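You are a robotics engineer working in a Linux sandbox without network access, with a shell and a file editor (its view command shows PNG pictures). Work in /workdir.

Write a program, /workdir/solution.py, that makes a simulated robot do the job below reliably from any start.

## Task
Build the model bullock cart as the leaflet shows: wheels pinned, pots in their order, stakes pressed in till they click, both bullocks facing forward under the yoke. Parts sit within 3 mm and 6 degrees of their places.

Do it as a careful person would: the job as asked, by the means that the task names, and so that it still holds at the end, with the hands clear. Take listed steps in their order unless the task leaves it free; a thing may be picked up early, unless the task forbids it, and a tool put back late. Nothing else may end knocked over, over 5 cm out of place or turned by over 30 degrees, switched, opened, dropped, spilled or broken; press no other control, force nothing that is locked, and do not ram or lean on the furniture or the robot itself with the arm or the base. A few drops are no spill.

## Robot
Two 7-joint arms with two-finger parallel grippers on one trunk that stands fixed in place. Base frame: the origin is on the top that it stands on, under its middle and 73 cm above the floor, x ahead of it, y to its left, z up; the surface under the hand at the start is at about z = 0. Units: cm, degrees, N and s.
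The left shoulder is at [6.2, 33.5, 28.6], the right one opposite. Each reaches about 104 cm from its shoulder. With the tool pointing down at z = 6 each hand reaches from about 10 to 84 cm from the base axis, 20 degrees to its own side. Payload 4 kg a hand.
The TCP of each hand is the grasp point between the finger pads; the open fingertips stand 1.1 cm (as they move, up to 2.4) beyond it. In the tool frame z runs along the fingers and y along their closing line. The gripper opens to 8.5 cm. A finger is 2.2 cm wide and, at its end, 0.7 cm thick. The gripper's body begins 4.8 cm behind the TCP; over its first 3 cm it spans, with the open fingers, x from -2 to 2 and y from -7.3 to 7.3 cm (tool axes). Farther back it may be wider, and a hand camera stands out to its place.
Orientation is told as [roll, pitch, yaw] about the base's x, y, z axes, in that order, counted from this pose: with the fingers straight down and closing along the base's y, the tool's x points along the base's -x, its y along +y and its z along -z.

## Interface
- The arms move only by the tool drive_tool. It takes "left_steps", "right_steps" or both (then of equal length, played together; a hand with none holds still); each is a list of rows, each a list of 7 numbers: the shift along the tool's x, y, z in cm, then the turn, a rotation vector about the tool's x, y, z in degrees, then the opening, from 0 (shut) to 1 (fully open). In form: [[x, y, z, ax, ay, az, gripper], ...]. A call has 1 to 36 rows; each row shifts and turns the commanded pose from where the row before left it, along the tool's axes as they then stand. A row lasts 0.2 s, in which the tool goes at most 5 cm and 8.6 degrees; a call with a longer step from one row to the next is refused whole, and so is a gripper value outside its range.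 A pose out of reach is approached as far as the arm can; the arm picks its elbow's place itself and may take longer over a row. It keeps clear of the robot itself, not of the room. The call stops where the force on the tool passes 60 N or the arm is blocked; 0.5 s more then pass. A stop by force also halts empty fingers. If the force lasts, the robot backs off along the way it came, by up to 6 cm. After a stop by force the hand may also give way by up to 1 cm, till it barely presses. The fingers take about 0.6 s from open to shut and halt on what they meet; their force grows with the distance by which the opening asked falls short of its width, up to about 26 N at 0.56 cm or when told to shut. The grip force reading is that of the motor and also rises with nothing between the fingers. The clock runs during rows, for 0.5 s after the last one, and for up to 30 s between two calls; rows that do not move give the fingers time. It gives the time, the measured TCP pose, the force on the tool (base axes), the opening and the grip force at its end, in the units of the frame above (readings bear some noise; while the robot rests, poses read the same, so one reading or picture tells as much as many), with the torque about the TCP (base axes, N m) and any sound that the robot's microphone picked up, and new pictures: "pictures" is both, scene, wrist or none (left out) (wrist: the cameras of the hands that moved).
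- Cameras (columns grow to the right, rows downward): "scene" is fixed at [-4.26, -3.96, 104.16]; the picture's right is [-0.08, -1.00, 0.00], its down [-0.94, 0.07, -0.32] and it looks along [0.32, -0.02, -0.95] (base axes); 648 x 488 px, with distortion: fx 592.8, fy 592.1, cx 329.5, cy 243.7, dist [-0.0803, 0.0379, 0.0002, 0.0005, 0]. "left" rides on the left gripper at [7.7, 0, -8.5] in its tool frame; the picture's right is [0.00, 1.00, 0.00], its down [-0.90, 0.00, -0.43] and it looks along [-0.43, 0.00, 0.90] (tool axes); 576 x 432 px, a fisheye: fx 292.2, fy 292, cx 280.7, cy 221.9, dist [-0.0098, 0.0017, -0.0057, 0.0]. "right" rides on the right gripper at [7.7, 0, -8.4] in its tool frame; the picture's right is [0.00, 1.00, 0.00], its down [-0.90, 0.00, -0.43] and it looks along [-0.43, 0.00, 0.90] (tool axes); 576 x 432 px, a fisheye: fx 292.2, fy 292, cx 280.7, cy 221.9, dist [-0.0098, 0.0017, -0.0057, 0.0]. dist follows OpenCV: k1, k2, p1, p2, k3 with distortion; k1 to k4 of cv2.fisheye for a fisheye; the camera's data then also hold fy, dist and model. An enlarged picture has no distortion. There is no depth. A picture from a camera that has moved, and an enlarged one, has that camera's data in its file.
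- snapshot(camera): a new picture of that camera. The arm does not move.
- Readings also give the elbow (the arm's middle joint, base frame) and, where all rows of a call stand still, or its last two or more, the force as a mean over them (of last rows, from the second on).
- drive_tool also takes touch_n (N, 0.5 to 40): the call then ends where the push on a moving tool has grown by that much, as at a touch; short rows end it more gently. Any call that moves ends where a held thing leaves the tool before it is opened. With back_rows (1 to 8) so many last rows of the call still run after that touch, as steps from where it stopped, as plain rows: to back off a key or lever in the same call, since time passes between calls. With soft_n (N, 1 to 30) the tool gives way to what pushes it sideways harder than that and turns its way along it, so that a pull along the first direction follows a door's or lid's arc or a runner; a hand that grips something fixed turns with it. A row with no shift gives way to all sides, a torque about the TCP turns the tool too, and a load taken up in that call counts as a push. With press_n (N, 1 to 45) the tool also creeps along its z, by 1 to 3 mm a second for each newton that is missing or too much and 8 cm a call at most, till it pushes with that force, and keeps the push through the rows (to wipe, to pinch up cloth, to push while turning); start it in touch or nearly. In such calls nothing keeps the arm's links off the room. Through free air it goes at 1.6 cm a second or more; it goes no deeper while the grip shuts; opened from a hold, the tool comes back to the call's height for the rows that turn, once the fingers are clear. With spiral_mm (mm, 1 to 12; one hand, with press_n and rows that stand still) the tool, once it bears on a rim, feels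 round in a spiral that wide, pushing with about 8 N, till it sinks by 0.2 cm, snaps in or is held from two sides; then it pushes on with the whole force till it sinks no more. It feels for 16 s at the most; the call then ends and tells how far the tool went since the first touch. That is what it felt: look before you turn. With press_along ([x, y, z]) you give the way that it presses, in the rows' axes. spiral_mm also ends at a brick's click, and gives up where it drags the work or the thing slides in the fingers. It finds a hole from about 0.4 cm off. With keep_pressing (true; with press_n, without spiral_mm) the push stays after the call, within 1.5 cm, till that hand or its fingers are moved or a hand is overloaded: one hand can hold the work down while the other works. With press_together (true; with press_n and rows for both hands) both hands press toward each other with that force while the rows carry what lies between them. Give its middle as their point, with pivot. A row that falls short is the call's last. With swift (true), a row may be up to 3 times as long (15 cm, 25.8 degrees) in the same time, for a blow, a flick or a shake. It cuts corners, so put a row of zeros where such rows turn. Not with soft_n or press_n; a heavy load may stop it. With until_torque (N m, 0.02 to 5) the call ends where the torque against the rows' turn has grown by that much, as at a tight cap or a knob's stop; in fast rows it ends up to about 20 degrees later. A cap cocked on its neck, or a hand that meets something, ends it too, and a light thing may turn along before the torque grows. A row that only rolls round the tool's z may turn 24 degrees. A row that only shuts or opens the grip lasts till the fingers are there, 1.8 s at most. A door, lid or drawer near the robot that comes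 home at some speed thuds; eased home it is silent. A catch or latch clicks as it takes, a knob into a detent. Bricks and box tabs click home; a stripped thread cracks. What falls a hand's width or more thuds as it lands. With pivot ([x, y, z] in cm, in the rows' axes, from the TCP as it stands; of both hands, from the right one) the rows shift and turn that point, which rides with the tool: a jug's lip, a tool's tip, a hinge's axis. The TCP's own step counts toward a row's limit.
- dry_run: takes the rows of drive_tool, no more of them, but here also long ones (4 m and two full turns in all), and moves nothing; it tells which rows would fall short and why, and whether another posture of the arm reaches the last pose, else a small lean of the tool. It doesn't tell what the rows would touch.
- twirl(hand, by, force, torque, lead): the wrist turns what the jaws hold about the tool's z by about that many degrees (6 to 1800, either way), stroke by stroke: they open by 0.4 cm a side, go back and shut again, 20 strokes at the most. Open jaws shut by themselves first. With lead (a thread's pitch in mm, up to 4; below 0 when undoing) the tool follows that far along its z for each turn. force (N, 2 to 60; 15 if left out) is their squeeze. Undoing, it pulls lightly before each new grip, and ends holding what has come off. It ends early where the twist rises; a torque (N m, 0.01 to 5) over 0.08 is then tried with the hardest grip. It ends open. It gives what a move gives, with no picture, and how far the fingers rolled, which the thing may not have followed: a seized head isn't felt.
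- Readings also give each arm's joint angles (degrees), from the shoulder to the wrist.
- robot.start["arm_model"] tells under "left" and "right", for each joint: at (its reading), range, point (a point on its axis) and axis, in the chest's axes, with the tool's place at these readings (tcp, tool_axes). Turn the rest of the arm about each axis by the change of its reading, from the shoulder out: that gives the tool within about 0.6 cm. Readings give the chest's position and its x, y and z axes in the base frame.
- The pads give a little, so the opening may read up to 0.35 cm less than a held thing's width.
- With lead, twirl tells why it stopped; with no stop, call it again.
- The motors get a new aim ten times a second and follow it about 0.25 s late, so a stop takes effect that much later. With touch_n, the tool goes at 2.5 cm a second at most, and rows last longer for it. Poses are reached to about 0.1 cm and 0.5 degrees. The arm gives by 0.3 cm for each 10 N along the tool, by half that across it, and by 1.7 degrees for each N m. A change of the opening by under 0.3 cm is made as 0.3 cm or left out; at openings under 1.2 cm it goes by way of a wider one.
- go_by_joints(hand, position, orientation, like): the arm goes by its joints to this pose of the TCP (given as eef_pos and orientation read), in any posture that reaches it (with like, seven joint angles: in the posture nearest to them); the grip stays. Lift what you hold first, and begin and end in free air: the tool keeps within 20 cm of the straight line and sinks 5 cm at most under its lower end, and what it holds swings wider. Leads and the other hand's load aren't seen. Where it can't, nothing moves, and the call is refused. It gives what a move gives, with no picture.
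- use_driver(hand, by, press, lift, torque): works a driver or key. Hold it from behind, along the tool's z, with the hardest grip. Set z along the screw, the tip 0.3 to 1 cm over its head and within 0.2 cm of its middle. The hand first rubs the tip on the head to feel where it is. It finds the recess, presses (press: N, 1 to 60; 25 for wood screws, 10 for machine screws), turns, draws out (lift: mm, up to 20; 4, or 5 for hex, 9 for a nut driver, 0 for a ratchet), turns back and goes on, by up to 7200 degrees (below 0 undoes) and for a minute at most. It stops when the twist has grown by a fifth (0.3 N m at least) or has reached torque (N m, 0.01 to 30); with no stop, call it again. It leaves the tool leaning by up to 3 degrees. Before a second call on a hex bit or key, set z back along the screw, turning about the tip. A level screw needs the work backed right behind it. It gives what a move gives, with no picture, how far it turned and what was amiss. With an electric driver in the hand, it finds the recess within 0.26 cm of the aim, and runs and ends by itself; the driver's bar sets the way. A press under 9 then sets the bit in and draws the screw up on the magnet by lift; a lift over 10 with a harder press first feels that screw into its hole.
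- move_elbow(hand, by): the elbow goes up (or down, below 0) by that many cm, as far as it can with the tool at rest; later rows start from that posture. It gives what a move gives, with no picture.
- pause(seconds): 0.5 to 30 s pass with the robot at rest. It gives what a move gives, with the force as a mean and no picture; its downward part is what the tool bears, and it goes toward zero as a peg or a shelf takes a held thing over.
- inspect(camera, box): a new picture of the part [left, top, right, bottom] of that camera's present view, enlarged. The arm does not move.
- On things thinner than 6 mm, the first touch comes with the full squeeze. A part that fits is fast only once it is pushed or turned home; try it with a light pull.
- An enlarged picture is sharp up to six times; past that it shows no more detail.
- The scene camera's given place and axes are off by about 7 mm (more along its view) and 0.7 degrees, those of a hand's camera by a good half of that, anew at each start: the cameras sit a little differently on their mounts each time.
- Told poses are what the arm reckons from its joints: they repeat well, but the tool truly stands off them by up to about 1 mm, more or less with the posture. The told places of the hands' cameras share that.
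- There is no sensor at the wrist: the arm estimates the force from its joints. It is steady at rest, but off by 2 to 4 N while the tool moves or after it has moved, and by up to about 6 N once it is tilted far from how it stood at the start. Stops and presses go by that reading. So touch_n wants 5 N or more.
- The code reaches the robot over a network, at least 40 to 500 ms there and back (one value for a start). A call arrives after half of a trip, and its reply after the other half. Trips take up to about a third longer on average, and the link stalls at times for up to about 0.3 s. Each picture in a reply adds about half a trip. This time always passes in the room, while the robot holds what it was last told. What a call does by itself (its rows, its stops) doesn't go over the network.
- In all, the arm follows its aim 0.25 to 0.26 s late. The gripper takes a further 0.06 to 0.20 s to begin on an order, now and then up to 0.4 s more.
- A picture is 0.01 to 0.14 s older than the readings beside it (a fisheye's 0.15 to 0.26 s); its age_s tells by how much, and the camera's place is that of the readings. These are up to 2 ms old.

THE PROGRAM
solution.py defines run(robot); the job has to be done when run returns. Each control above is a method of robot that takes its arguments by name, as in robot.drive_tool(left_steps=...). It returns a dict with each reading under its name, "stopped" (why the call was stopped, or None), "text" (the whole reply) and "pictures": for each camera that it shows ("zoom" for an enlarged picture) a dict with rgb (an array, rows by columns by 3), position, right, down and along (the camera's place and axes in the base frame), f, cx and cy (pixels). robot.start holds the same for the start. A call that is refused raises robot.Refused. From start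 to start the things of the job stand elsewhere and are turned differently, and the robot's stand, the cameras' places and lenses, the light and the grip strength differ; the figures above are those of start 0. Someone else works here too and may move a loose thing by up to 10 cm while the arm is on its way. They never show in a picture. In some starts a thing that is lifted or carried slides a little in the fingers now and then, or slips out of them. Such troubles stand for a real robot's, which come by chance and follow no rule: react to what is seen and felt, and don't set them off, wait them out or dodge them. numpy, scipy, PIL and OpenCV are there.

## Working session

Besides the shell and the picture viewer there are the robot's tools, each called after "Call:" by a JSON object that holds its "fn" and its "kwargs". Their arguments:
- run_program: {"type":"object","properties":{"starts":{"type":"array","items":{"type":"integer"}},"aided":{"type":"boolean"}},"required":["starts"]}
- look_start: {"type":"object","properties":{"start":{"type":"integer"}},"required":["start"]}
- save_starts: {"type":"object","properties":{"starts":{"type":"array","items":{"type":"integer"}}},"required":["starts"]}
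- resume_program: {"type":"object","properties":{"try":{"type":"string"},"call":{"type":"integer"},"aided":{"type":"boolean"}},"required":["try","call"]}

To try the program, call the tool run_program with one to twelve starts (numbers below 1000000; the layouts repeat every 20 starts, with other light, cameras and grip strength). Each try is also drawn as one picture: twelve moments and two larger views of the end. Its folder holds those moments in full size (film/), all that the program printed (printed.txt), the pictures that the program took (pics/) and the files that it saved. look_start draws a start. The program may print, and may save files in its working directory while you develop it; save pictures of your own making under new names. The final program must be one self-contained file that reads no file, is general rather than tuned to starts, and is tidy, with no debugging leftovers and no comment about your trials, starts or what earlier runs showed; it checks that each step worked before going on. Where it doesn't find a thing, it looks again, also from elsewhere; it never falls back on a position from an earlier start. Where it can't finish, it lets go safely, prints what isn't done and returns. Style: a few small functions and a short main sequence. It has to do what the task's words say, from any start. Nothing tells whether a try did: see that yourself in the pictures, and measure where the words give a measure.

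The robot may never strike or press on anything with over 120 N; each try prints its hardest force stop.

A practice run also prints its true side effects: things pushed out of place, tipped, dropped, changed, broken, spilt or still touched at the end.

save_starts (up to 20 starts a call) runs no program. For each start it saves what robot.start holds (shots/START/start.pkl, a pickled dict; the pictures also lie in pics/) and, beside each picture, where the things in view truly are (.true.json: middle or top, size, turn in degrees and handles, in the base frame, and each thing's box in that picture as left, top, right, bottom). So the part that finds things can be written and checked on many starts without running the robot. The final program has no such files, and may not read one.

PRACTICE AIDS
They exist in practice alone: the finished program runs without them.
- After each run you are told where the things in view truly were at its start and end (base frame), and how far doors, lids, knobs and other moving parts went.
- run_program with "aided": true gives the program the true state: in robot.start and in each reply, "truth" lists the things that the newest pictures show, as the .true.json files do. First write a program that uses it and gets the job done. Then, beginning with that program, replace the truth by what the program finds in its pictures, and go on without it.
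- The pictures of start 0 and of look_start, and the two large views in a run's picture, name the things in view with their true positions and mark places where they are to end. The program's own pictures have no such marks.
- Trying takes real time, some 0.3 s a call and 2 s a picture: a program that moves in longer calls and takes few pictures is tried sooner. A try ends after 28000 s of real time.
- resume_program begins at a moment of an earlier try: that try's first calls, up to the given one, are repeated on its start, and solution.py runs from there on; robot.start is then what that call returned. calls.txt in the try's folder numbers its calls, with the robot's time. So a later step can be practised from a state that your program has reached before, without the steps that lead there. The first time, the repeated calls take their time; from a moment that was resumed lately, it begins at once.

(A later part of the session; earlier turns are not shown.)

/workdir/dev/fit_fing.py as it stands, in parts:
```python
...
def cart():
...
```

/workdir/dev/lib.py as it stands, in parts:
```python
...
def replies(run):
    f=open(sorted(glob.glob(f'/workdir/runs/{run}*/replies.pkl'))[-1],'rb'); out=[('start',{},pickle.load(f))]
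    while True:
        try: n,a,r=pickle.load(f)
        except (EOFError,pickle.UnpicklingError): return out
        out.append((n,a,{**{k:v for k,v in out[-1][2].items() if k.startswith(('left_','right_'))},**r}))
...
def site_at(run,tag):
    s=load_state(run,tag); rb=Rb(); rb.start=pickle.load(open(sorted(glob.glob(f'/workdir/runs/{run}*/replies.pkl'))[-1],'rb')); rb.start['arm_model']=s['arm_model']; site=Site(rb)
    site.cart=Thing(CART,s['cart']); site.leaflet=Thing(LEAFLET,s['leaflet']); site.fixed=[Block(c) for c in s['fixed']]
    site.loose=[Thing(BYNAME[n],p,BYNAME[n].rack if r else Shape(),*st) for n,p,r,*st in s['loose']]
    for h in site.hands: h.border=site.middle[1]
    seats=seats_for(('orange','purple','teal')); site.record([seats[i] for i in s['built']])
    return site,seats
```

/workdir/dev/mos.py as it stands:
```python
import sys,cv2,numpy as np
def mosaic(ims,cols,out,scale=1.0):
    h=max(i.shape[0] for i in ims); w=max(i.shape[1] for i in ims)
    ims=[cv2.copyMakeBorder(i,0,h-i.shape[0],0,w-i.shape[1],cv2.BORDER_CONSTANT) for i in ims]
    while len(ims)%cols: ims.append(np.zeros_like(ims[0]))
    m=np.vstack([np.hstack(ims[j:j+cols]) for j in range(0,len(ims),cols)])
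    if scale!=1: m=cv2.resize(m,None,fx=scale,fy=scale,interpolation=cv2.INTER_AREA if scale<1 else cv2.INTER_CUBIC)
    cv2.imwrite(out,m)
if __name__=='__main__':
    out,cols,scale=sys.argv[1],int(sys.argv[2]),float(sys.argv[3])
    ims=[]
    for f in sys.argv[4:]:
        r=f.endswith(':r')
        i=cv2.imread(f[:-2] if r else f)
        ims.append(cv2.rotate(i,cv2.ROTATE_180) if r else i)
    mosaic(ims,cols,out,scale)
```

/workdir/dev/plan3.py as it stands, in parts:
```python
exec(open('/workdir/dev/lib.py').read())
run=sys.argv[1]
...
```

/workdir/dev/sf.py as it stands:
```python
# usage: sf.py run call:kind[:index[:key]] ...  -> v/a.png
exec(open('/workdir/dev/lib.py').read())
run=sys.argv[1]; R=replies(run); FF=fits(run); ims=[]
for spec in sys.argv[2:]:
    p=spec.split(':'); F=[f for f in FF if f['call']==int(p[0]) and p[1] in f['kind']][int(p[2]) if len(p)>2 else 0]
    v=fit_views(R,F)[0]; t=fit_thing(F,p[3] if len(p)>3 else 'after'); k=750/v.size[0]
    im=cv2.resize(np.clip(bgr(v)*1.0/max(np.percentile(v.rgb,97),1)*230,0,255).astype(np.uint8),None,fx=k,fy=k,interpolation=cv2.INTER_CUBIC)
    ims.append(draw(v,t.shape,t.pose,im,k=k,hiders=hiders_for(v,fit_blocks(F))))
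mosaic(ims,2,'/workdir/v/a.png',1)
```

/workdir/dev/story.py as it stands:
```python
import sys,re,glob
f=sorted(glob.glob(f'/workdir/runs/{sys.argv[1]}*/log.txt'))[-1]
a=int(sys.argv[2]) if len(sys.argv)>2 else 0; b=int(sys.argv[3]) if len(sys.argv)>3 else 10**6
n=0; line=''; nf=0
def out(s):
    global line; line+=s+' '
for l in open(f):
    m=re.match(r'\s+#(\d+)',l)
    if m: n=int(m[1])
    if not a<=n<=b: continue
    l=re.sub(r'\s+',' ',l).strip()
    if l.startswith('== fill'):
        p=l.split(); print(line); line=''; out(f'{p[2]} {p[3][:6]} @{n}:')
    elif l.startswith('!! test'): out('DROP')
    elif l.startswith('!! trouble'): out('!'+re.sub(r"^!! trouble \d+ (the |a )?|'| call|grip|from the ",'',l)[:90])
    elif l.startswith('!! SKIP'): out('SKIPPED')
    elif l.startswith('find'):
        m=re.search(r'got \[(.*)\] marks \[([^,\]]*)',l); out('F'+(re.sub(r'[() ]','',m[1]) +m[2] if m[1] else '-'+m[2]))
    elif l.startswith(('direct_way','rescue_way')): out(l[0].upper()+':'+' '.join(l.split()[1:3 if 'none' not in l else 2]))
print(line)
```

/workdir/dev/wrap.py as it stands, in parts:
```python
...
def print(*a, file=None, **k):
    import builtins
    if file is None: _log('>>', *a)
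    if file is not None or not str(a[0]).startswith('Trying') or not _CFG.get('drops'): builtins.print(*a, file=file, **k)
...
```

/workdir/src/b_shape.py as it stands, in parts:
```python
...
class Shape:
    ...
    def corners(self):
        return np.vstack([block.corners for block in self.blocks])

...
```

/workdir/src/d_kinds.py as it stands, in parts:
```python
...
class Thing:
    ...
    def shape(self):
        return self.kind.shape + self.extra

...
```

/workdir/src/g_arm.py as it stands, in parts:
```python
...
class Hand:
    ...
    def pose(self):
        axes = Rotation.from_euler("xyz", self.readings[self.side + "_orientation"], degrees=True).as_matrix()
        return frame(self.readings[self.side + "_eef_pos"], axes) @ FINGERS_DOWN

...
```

```bash
cd /workdir; awk '/== fill 0 wheel.*call 204/,/== fill 0 wheel.*call 273/' runs/023_start11/log.txt | cut -c1-190 | head -64 | tail -34
```

```text
   #226 inspect left 
  fit wheel mark 0.41 at [-0.05  0.03  3.  ] step [-0.06  0.03 -0.   -0.18 -0.04  0.  ]
  fit wheel mark 0.49 at [-0.06  0.02  3.05] step [-0.07  0.02  0.05 -0.17 -0.74  0.  ]
  fit wheel mark 0.49 at [-0.07  0.02  3.05] step [-0.08  0.02 -0.25 -0.17 -0.76  0.  ]
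  fit wheel mark 0.52 at [-0.06  0.02  3.05] step [-0.08  0.02 -0.55 -0.12 -0.56  0.  ]
  handover 3.58 r w1.00 [32.  0. 17.] 0.4s
   #227 l 2r  [32.43 23.86 14.25] [ -1.9  -0.7 154. ] F [ 1.4 -0.2 -1.4] w 2.16 
   #228 l 16r  [32.16  2.07 19.14] [ 26.5  37.7 129.5] F [-0.6  2.4 -0.9] w 2.16 
   #229 l 1r  [32.    2.1  19.14] [ 26.6  37.7 129.1] F [ 0.6  2.1 -0.9] w 2.16 
   #230 inspect left 
  fit wheel mark 0.06 at [-0.07  0.02  3.  ] step [-0.02 -0.01 -0.    0.01 -0.   -0.  ]
  fit wheel mark 0.07 at [-0.23  0.03  3.07] step [-0.18  0.01  0.06  0.16  3.61 -0.01]
  fit wheel mark 0.06 at [-0.29  0.03  3.1 ] step [-0.06  0.   -0.12  0.14  1.41 -0.01]
  fit wheel mark 0.07 at [-0.33  0.03  3.14] step [ 0.09  0.   -0.29  0.12  7.55 -0.02]
   #231 r 1r  [ 29.12 -33.58  44.82] [  -0.4    0.  -179.8] F [ 1.1 -0.7  0.9] w 2.32 
   #232 move_elbow right 
   #233 r 19r  [31.92 -7.53 24.49] [-44.3   0.  179.7] F [ 1.1 -0.4  1.5] w 2.32 
   #234 r 1r  [31.93 -7.55 24.49] [-44.7  -0.2 179.7] F [1.7 0.6 2. ] w 2.32 
   #235 snapshot right 
  fit wheel mark 0.07 at [31.92  0.03 17.01] step [-0.02  0.04  0.03  0.69  0.17 -0.18]
  fit wheel mark 0.08 at [31.93 -0.01 17.05] step [-0.01  0.01  0.07 -1.08 -0.08  0.08]
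!! trouble 0 the wheel is not where it was call 235 ['fetch', 'pass_over', 'grasp']
>> Trying again: the wheel is not where it was.
== free call 235
   #236 r 4r  [ 31.9  -11.11  28.06] [-44.7  -0.2 179.6] F [0.6 0.6 0.6] w 2.32 
   #237 r 1r  [ 31.91 -11.08  28.02] [-44.7  -0.2 179.7] F [0.6 1.  0.7] w 2.32 
   #238 r 14r  [ 29.1  -33.57  44.95] [  -0.4    0.2 -179.9] F [ 1.1 -1.4  0.4] w 2.32 
   #239 l 1r  [32.    2.07 19.14] [ 26.6  37.7 129.1] F [ 0.7  2.  -0.9] w 2.16 
   #240 move_elbow left 
   #241 l 13r  [22.    1.03  8.18] [  4.9   8.5 120.3] F [1.7 1.7 0.7] w 2.16 
   #242 l 1r  [22.12  0.99  7.29] [  4.8   8.  120.2] F [1.6 1.  0.3] w 2.16 
   #243 l 7r {'touch_n': 7} [22.09  0.97  5.64] [  4.9   8.4 120.2] F [0.8 0.  0.1] w 2.16 stopped in row 6 (left hand): the force on the tool changed 
   #244 l 1r  [22.09  0.98  5.63] [  4.9   8.4 120.2] F [0.8 0.1 0.3] w 3.56 
   #245 l 4r  [22.09  1.88 10.61] [  4.9   8.4 120.3] F [ 0.9  0.  -1.3] w 3.56 
```

```bash
cd /workdir; python3 dev/story.py 023_start11 2000 2140; cat dev/plan3.py; cat > /tmp/t2.py <<'E'
exec(open('/workdir/dev/lib.py').read())
site,seats=site_at('023_start11',2059)
for t in site.loose: print(t.kind.name,t.pose[:3,3],t.pose[:3,0],t.pose[:3,2],t.stray)
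for b in site.fixed: print(b.corners.min(0),b.corners.max(0))
print(site.cart.pose)
R=replies('023_start11')
for t in [t for r in R[2030:2059] for t in r[2].get('truth') or []][-14:]: print(t['name'],t['centre'],t['yaw'],t.get('tilt'))
E
python3 /tmp/t2.py
```

```text
13 rail @2014: D:1.38 r D:0.53 r !rail is not where it was 2018 [fetch, grasp] 
13 rail @2046: F[31.3,-31.0,0.6],[-0.0,0.0,1.0],np.int6430.88 D:none R:none D:none R:none !there is no way to take the rail 2059 [fetch, choose] 
13 rail @2087: D:none R:none D:none R:none !there is no way to take the rail 2087 [fetch, choose] 
13 rail @2114: D:none R:none D:none R:none !there is no way to take the rail 2114 [fetch, choose] 
exec(open('/workdir/dev/lib.py').read())
run=sys.argv[1]
for spec in sys.argv[2:]:
    call,i=map(int,spec.split(':')); site,seats=site_at(run,call); seat=seats[i]
    for t in site.loose:
        if t.kind is seat.kind and (t.stray or not t.extra.blocks):
            out=[]
            for f in (direct_way,rescue_way):
                t0=time.time(); w=f(site.hands,t,site.home(seat),site.blocks(t))
                out.append('%s %.2f %s %.0fs'%(f.__name__[:3],w.price,w.hand and (w.hand.side[0],w.grip.width,(t.pose@w.grip.pose)[:3,2].round(2).tolist()),time.time()-t0))
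            print(call,t.kind.name,t.pose[:3,3],t.pose[:3,2],*out,flush=True)
    print('  open',len(site.open_spots()),site.open_spots()[::max(1,len(site.open_spots())//4)].round(1).tolist())
bullock [ 27.62 -19.4    0.6 ] [ 1.   -0.01 -0.  ] [ 0. -0.  1.] False
bullock [ 27.59 -24.63   0.6 ] [ 1.   -0.02 -0.  ] [0. 0. 1.] False
rail [ 30.93 -29.26   0.6 ] [ 1.   -0.01 -0.  ] [ 0. -0.  1.] False
yoke [ 41.56 -23.92   0.6 ] [-0.01 -1.    0.  ] [-0.  0.  1.] False
linchpin [ 23.88 -15.98   0.66] [-0.06 -0.06 -1.  ] [ 0.62  0.78 -0.09] True
stake [52.69 10.58  0.59] [ 0.  0. -1.] [-0.47 -0.88 -0.  ] True
rail [ 31.34 -31.01   0.6 ] [ 1.   -0.07  0.  ] [-0.  0.  1.] True
[ 1.2 28.5  0. ] [11.2 38.5 35. ]
[  1.2 -38.5   0. ] [ 11.2 -28.5  35. ]
[-5. -5.  0.] [  5.   5. 100.]
[-20. -99.  -5.] [120.  99.   0.]
[38.49 30.05 -0.01] [46.59 32.81  2.9 ]
[24.55 29.54 -0.01] [32.64 32.24  2.9 ]
[27.31 41.92 -0.01] [38.5  44.63  1.5 ]
[22.91 41.74 -0.  ] [29.71 44.32  1.5 ]
[36.1  42.22 -0.01] [47.29 44.97  1.5 ]
[22.91 41.74 -0.01] [34.11 44.48  1.5 ]
[31.71 42.08 -0.01] [42.89 44.81  1.5 ]
[40.49 42.4  -0.  ] [47.29 44.97  1.5 ]
[32.08 35.4  -0.  ] [38.66 37.76  2.4 ]
[32.08 35.4  -0.  ] [38.66 37.76  2.4 ]
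[ 21.36 -37.11  -0.04] [ 50.17 -36.25   1.64]
[ 21.34 -36.68   0.04] [ 22.09 -15.87   1.64]
[ 21.66 -16.71  -0.04] [ 50.47 -15.85   1.64]
[ 49.74 -37.09  -0.04] [ 50.49 -16.28   1.56]
[ 21.77 -36.68  -0.04] [ 50.06 -16.28   0.64]
[-20.   -60.48   0.  ] [120.   -50.48 100.  ]
[20.51 46.61  0.03] [49.31 48.17  1.64]
[48.87 27.34 -0.03] [50.11 48.15  1.63]
[21.3  26.22 -0.03] [50.1  27.78  1.58]
[20.49 26.24 -0.02] [21.74 47.05  1.64]
[20.93 26.66 -0.03] [49.68 47.73  0.64]
[-20.   61.2   0. ] [120.   71.2 100. ]
[[ 0.16  0.99 -0.   40.07]
 [-0.99  0.16 -0.    7.84]
 [-0.    0.    1.   -0.09]
 [ 0.    0.    0.    1.  ]]
brass linchpin [32.5, 6.6, 6.8] -78.0 4
side rail [31.0, -35.2, 1.1] -4.0 0
toy bullock [30.2, -26.3, 5.1] -4.0 0
cart wheel [34.4, 6.9, 6.3] -81.0 149
brass linchpin [23.6, -16.1, 0.6] -43.0 92
side rail [31.3, -31.0, 1.1] -4.0 0
toy bullock [30.5, -21.1, 5.1] -4.0 0
orange pot [39.3, 12.3, 10.2] -172.0 0
purple pot [40.0, 7.8, 10.2] -166.0 0
teal pot [40.7, 3.3, 10.2] -86.0 0
red yoke [41.3, -26.2, 1.1] 7.0 0
yellow stake [51.8, 8.9, 0.6] 152.0 90
yellow stake [43.2, 8.3, 10.4] 50.0 0
yellow stake [42.2, 14.2, 10.4] -28.0 0
```

```bash
cd /workdir; python3 dev/story.py 023_start11 2440 2800; grep -n -B14 "trouble.*call 2525" runs/023_start11/log.txt | cut -c1-170;  grep -n -B12 "trouble.*call 1836" runs/023_start18/log.txt | cut -c1-170
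```

```text
F[28.3,-26.2,0.6],[0.0,0.0,1.0],np.int6430.54 D:1.22 r DROP !bullock slipped right hands  2463 [insert, approach, _hover, open_to] 
16 bulloc @2492: F[35.4,-23.2,2.6],[0.65,0.76,0.0],np.int6430.66 D:none R:0.59 r !bullock is not where it was 2525 [fetch, pass_over, grasp] 
16 bulloc @2561: F[14.7,16.6,1.1],[-1.0,0.01,-0.0],np.int6430.7 D:none R:0.18 r !bullock is not where it was 2597 [fetch, pass_over, grasp] 
16 bulloc @2632: F[15.5,18.5,1.1],[-1.0,-0.01,-0.01],np.int6430.72 D:none R:0.18 r !bullock is not where it was 2666 [fetch, pass_over, grasp] 
16 bulloc @2703: F[15.4,18.6,1.1],[-1.0,-0.0,-0.01],np.int6430.74 D:none R:0.18 r !bullock is not where it was 2738 [fetch, pass_over, grasp] 
16 bulloc @2773: F[15.5,18.5,1.1],[-1.0,-0.0,-0.01],np.int6430.73 D:none R:0.18 r 
4092-  fit bullock mark 0.44 at [-0.18  4.64  1.79] step [ 0.03 -0.01 -0.03 -0.11 -0.33 -0.28]
4093-  fit bullock mark 0.44 at [-0.19  4.64  1.8 ] step [ 0.03 -0.01 -0.24 -0.1  -0.33 -0.27]
4094-  fit bullock mark 0.44 at [-0.19  4.64  1.8 ] step [ 0.03 -0.01 -0.45 -0.08 -0.33 -0.26]
4095-   #2519 l 1r  [29.05 42.48 44.99] [ -0.2  -0.1 179.9] F [3.4 1.5 0. ] w 3.32 
4096-   #2520 l 20r  [35.    9.36 26.52] [  45.1   -0.2 -179.4] F [-2.3  2.7  1.6] w 3.32 
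4097-   #2521 l 1r  [35.01  9.39 26.56] [  44.9    0.3 -179.8] F [-2.6  2.3  1.2] w 3.32 
4098-   #2522 snapshot left 
4099-  fit bullock mark 0.29 at [32.04 -0.08 17.07] step [ 0.07 -0.07  0.07  0.95 -0.27  0.15]
4100-  fit bullock mark 0.30 at [32.04 -0.09 17.07] step [ 0.07 -0.08  0.07  0.94 -0.24  0.17]
4101-   #2523 l 2r  [35.03  7.14 24.38] [  44.2   -0.3 -179.3] F [0.  1.4 2.1] w 3.32 
4102-   #2524 l 4r {'touch_n': 9} [34.98  5.65 23.  ] [  44.     0.2 -179.2] F [-0.3  1.9  1.7] w 3.32 
4103-   #2525 snapshot left 
4104-  fit bullock mark 0.00 at [32.01 -0.07 17.14] step [-0.03  0.02  0.08  0.08  0.53  0.3 ]
4105-  fit bullock mark 0.00 at [32.04 -0.07 17.13] step [-0.    0.01  0.06  0.11  0.32  0.5 ]
4106:!! trouble 16 the bullock is not where it was call 2525 ['fetch', 'pass_over', 'grasp']
2966-   #1831 l 1r  [25.77  0.95 31.79] [  45.    -0.1 -160. ] F [-0.9  1.4  1.1] w 0.99 
2967-   #1832 inspect left 
2968-  fit rail mark 0.10 at [ 5.5  -0.49  4.75] step [ 0.01 -0.02  0.    0.14  0.   -0.31]
2969-  fit rail mark 0.19 at [ 5.6 -0.5  5.2] step [ 0.1  -0.02  0.45  0.13 -2.29 -0.55]
2970-  fit rail mark 0.18 at [ 5.55 -0.5   5.23] step [ 0.05 -0.02  0.27  0.12 -0.75 -0.66]
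2971-  fit rail mark 0.19 at [ 5.48 -0.5   5.31] step [-0.02 -0.02  0.14  0.12 -0.6  -0.69]
2972-   #1833 r 1r  [ 28.82 -54.83  45.2 ] [  0.1   0.  179.7] F [0.7 0.  0.5] w 2.69 
2973-   #1834 r 22r  [31.75 -5.12 33.68] [-40.3 -21.4 177.9] F [ 1.2 -1.3 -2.3] w 2.69 
2974-   #1835 r 1r  [31.85 -5.27 33.79] [-40.7 -21.7 177.5] F [ 0.7 -0.8 -3.5] w 2.69 
2975-   #1836 snapshot right 
2976-  fit rail mark 0.02 at [31.93 -0.32 27.72] step [-0.16  0.04  0.06 -0.2  -0.29 -0.17]
2977-  fit rail mark 0.02 at [31.8  -0.37 27.8 ] step [-0.28 -0.    0.14 -0.19 -0.99 -0.38]
2978:!! trouble 13 the rail is not where it was call 1836 ['fetch', 'pass_over', 'grasp']
```

```bash
cd /workdir; python3 dev/sf.py 023_start11 2522:bull 2525:bull; cp v/a.png v/b.png; grep -n -B32 "trouble.*call 1836" runs/023_start18/log.txt | cut -c1-170 | head -22; python3 dev/sf.py 023_start18 1832:rail:0 1836:rail; python3 -c "
import cv2,numpy as np
a,b=cv2.imread('v/a.png'),cv2.imread('v/b.png'); w=min(a.shape[1],b.shape[1]); cv2.imwrite('v/a.png',np.vstack([b[:,:w],a[:,:w]]))"
```

```text
2946-   #1820 l 16r  [ 36.7  -11.83  13.11] [ 0.1 30.3 40.6] F [-2.4  1.2  0.1] w 2.28 
2947-   #1821 l 2r  [ 36.62 -11.78   7.87] [-0.4 30.1 40.2] F [-1.1  0.2 -0.9] w 2.28 
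2948-   #1822 snapshot left 
2949-  fit rail mark 0.93 at [ 29.64 -18.56   2.19] step [ 0.02 -0.05 -0.    0.01  0.    0.04]
2950-  fit rail mark 0.93 at [ 29.64 -18.56   2.19] step [ 0.02 -0.05 -0.    0.01  0.    0.05]
2951-   #1823 l 2r  [ 35.57 -12.9    5.27] [ 0.2 30.1 40.5] F [-1.5 -1.   1.7] w 2.28 
2952-   #1824 l 5r {'touch_n': 9} [ 34.78 -13.54   3.53] [-0.4 30.  40.2] F [-1.2  0.   0.8] w 2.28 
2953-   #1825 snapshot left 
2954-  fit rail mark 0.88 at [ 29.67 -18.52   2.19] step [0.04 0.04 0.   0.04 0.08 0.03]
2955-  fit rail mark 0.88 at [ 29.67 -18.52   2.19] step [0.04 0.04 0.   0.04 0.08 0.03]
2956-   #1826 l 1r  [ 34.78 -13.53   3.53] [-0.4 30.  40.3] F [-1.2 -0.2  0.7] w 0.99 
2957-   #1827 l 5r  [ 36.32 -12.15   6.99] [-0.4 30.  40.3] F [-0.5  1.2 -0.7] w 0.99 
2958-   #1828 inspect left 
2959-  fit rail mark 0.82 at [ 5.49 -0.48  4.75] step [-0.05  0.02 -0.   -0.04  0.01  0.13]
2960-  fit rail mark 0.86 at [ 5.38 -0.48  4.81] step [-0.17  0.02  0.06 -0.03  1.61  0.19]
2961-  fit rail mark 0.90 at [ 5.34 -0.47  4.84] step [-0.06  0.03 -0.17 -0.4   2.16 -0.04]
2962-  fit rail mark 0.85 at [ 5.26 -0.47  4.89] step [ 0.01  0.03 -0.37 -0.47  3.05 -0.07]
2963-  handover 3.94 r w1.40 [32.  0. 28.] 0.3s
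2964-   #1829 l 2r  [ 36.28 -12.23  12.03] [-0.4 29.9 40.2] F [-0.6  1.5  0. ] w 0.99 
2965-   #1830 l 28r  [25.86  0.91 31.66] [  45.    -0.1 -159.4] F [-0.6  1.5  0.1] w 0.99 
2966-   #1831 l 1r  [25.77  0.95 31.79] [  45.    -0.1 -160. ] F [-0.9  1.4  1.1] w 0.99 
2967-   #1832 inspect left 
```

View /workdir/v/a.png

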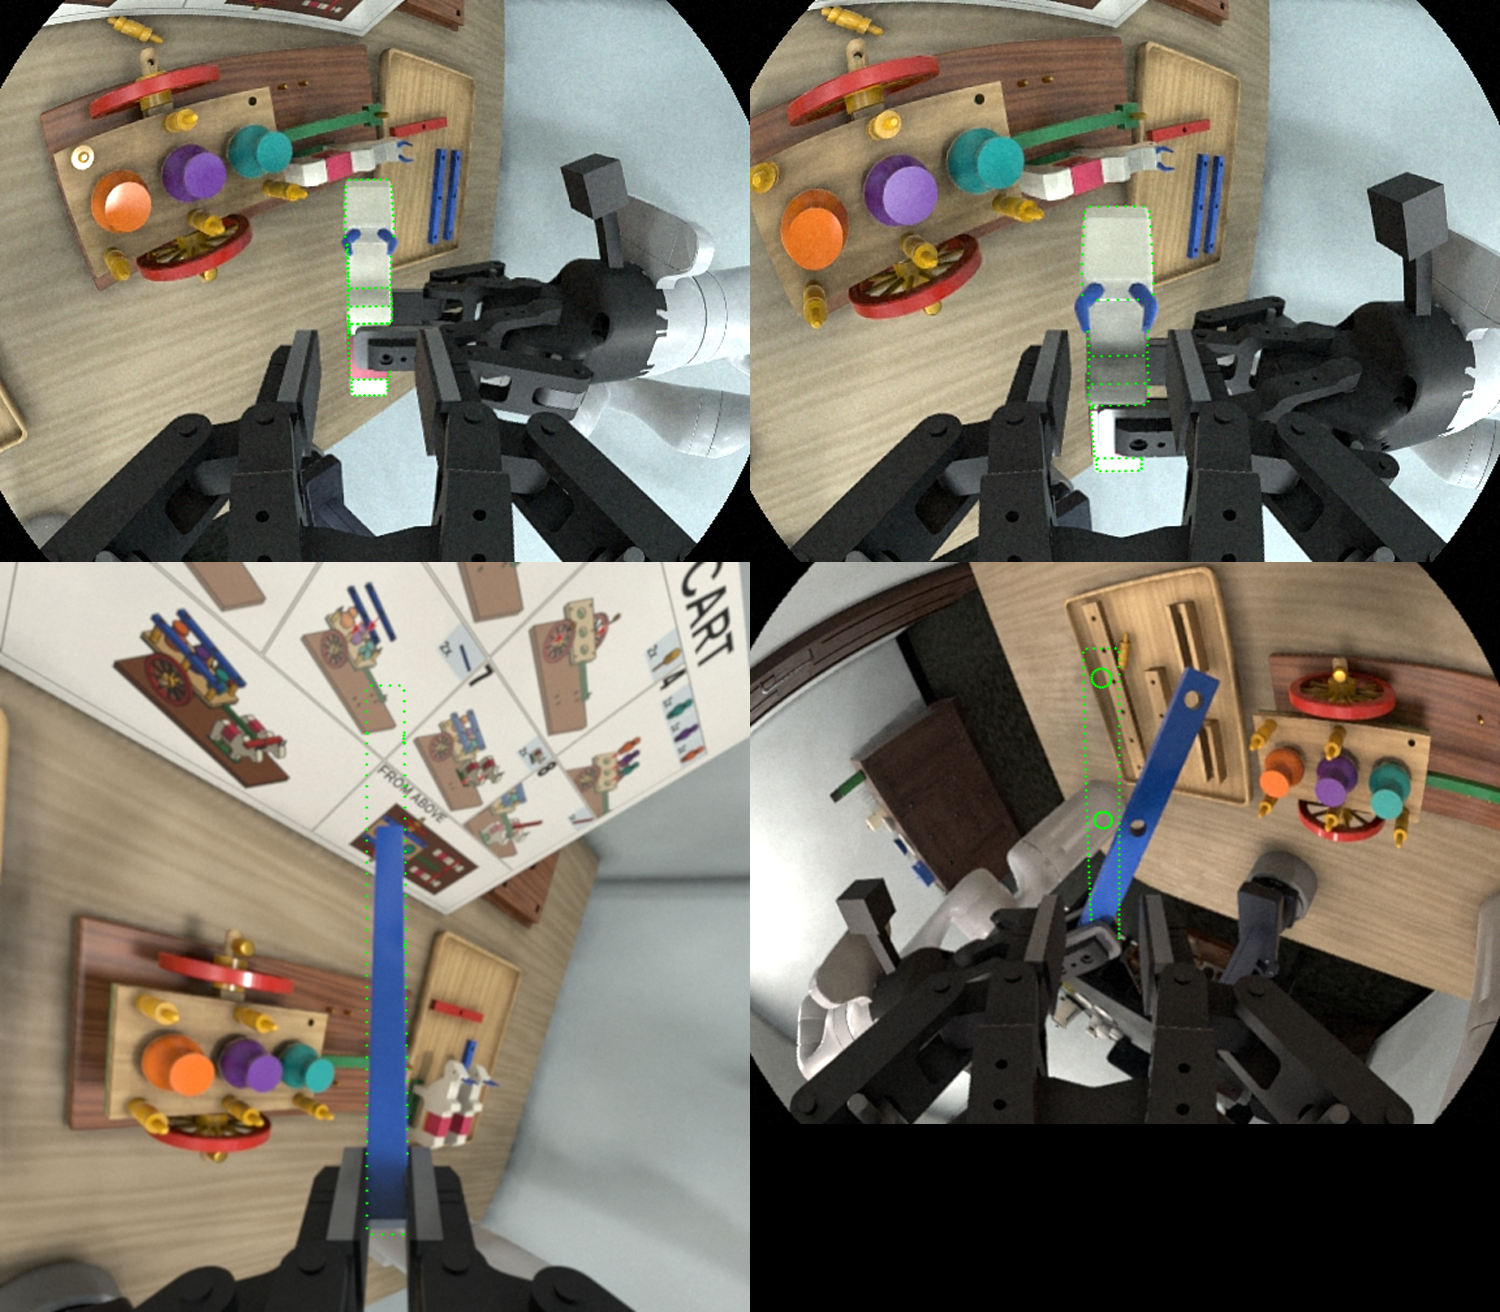

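```bash
cd /workdir; python3 dev/story.py 023_start18 1990 3000 | cut -c1-420; cat > /tmp/t3.py <<'E'
exec(open('/workdir/dev/lib.py').read())
R=replies('023_start18')
last=None
for i,(n,a,r) in enumerate(R):
    if i<1980: continue
    b=[(t['centre'],t['yaw'],t.get('tilt')) for t in r.get('truth') or [] if t['name']=='toy bullock']
    if len(b)==2 and b!=last: print(i,b); last=b
E
python3 /tmp/t3.py | tail -12
```

```text
F[39.3,-36.3,1.5],[-0.09,-0.11,0.99],np.int6430.88 F[39.3,-36.2,1.6],[-0.04,-0.14,0.99],np.int6460.92 D:0.10 r 
15 bulloc @2031: D:none D:none R:3.63 r R:4.49 r !bullock is not where it was 2038 [fetch, grasp] 
15 bulloc @2066: F[18.4,-43.4,0.6],[0.0,0.0,1.0],np.int6430.49 F[18.4,-43.4,0.6],[0.0,0.0,1.0],np.int6460.54 D:none R:4.47 r DROP !bullock slipped right hands  2106 [fetch, pass_over, go, _hover] 
15 bulloc @2135: F- F- F[39.2,-30.7,1.5],[0.0,0.0,1.0],00.06 F[39.2,-30.7,1.5],[0.0,0.0,1.0],00.05 F[39.2,-30.7,1.5],[0.0,0.0,1.0],00.05 F- F[24.3,-15.9,2.6],[1.0,0.05,0.0],00.07 F- F[15.8,-31.3,0.0],[0.0,0.0,1.0],00.13 F[24.6,-21.0,9.6],[1.0,0.05,0.0],00.03 F- F- F[38.9,-30.1,1.5],[0.0,0.0,1.0],00.08 F[39.2,-30.7,1.5],[0.0,0.0,1.0],00.05 F[39.2,-30.7,1.5],[0.0,0.0,1.0],00.05 F- F[33.7,-43.2,1.7],[0.61,-0.8,0.0],00.1
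15 bulloc @2431: F- F- F[33.9,-43.0,1.0],[0.63,-0.76,0.14],np.int6410.19 F[39.2,-30.1,0.6],[0.0,0.0,1.0],00.06 F[39.2,-30.7,1.5],[0.0,0.0,1.0],00.06 F- F[15.8,-31.0,0.0],[0.0,0.0,1.0],00.13 F[24.6,-21.0,9.6],[1.0,0.05,0.0],00.03 F- F- F- F[26.7,-16.4,2.6],[-0.99,-0.16,0.0],00.04 F- F[39.2,-30.7,1.5],[0.0,0.0,1.0],00.04 F[39.2,-30.7,1.5],[0.0,0.0,1.0],00.04 F[39.2,-30.7,1.5],[0.0,0.0,1.0],00.05 F- F[38.9,-30.1,1.5],[0
15 bulloc @2722: F[39.2,-30.7,1.5],[0.0,0.0,1.0],00.05 F[39.2,-30.7,1.5],[0.0,0.0,1.0],00.06 F[39.2,-30.7,1.5],[0.0,0.0,1.0],00.06 F[39.2,-30.7,1.5],[0.0,0.0,1.0],00.08 F[39.2,-30.7,1.5],[0.0,0.0,1.0],00.06 F[39.2,-30.7,1.5],[0.0,0.0,1.0],00.06 F[34.6,-28.5,1.1],[0.21,-0.98,0.0],00.04 F[39.2,-30.7,1.5],[0.0,0.0,1.0],00.05 F[39.2,-30.7,1.5],[0.0,0.0,1.0],00.05 F[24.3,-15.9,2.6],[1.0,0.05,0.0],00.09 F[25.2,-20.7,9.6],[
1980 [([20.3, -43.4, 5.1], 0.0, 0), ([20.3, -38.2, 5.1], 0.0, 0)]
2102 [([20.3, -43.4, 9.2], 0.0, 0), ([20.3, -38.2, 5.1], 0.0, 0)]
2103 [([20.3, -43.4, 9.1], 0.0, 0), ([20.3, -38.2, 5.1], 0.0, 0)]
2104 [([20.3, -43.4, 16.6], 0.0, 0), ([20.3, -38.2, 5.1], 0.0, 0)]
2105 [([39.4, -31.0, 4.4], -46.0, 52), ([20.4, -38.2, 5.1], 0.0, 0)]
2106 [([39.5, -31.0, 4.4], -47.0, 51), ([20.4, -38.2, 5.1], 0.0, 0)]
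```

```bash
cd /workdir; cat > /tmp/t4.py <<'E'
exec(open('/workdir/dev/lib.py').read())
R=replies('023_start18')
ims=[]
for i in range(2135,2160):
    if R[i][0]=='snapshot': ims.append(cv2.cvtColor(list(R[i][2]['pictures'].values())[0]['rgb'],cv2.COLOR_RGB2BGR)); print(i)
mosaic(ims[:4],2,'/workdir/v/a.png',1)
E
python3 /tmp/t4.py; grep -n -B12 "trouble.*call 2038" runs/023_start18/log.txt | cut -c1-170; grep -n "direct_way\|rescue_way\|== fill 1[56]" runs/023_start18/log.txt | tail -22 | head -12
```

```text
2135
2139
2143
2147
2151
2155
2159
3342-  rescue_way 4.49 r w2.00 5.8s
3343-   #2032 r 1r  [27.83 -9.6  19.2 ] [  0.    0.2 -87.3] F [ 0.7 -0.9 -1.1] w 3.29 
3344-   #2033 r 15r  [ 24.16 -43.32  13.91] [ -0.3 -30.  179.8] F [ 0.  -1.2 -0.7] w 3.29 
3345-   #2034 r 1r  [ 24.45 -43.41  12.82] [  0.6 -30.  179.5] F [ 0.2 -2.  -1.6] w 3.29 
3346-   #2035 snapshot right 
3347-  fit bullock mark 0.47 at [ 18.46 -43.39   0.6 ] step [ 0.    0.01 -0.   -0.01 -0.03 -0.03]
3348-  fit bullock mark 0.46 at [ 18.46 -43.39   0.6 ] step [ 0.    0.01 -0.   -0.01 -0.03 -0.05]
3349-   #2036 r 2r  [ 24.35 -43.46   9.78] [  0.1 -29.8 179.7] F [-1.3 -2.1 -0.4] w 3.29 
3350-   #2037 r 4r {'touch_n': 9} [ 24.38 -43.33   7.79] [  0.1 -29.7 179.7] F [-0.5 -1.4 -0.2] w 3.29 
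3351-   #2038 snapshot right 
3352-  fit bullock mark 0.09 at [ 18.58 -43.46   0.6 ] step [ 0.11 -0.07  0.   -0.    0.04  0.36]
3353-  fit bullock mark 0.10 at [ 18.6  -43.45   0.6 ] step [ 0.13 -0.06  0.   -0.    0.02  0.3 ]
3354:!! trouble 15 the bullock is not where it was call 2038 ['fetch', 'grasp']
2941:  direct_way none 2.9s
2943:  rescue_way 3.34 l w1.00 18.3s
3065:  direct_way none 2.4s
3067:  rescue_way 0.24 l w1.00 16.5s
3145:  direct_way 1.57 r w1.40 0.8s
3249:  direct_way 0.10 r w1.40 0.0s
3294:== fill 15 bullock [14.1 -3.8  1.5] call 2031
3295:  direct_way none 2.7s
3296:  direct_way none 2.0s
3319:  rescue_way 3.63 r w2.00 9.1s
3342:  rescue_way 4.49 r w2.00 5.8s
3405:== fill 15 bullock [14.1 -3.8  1.5] call 2066
```

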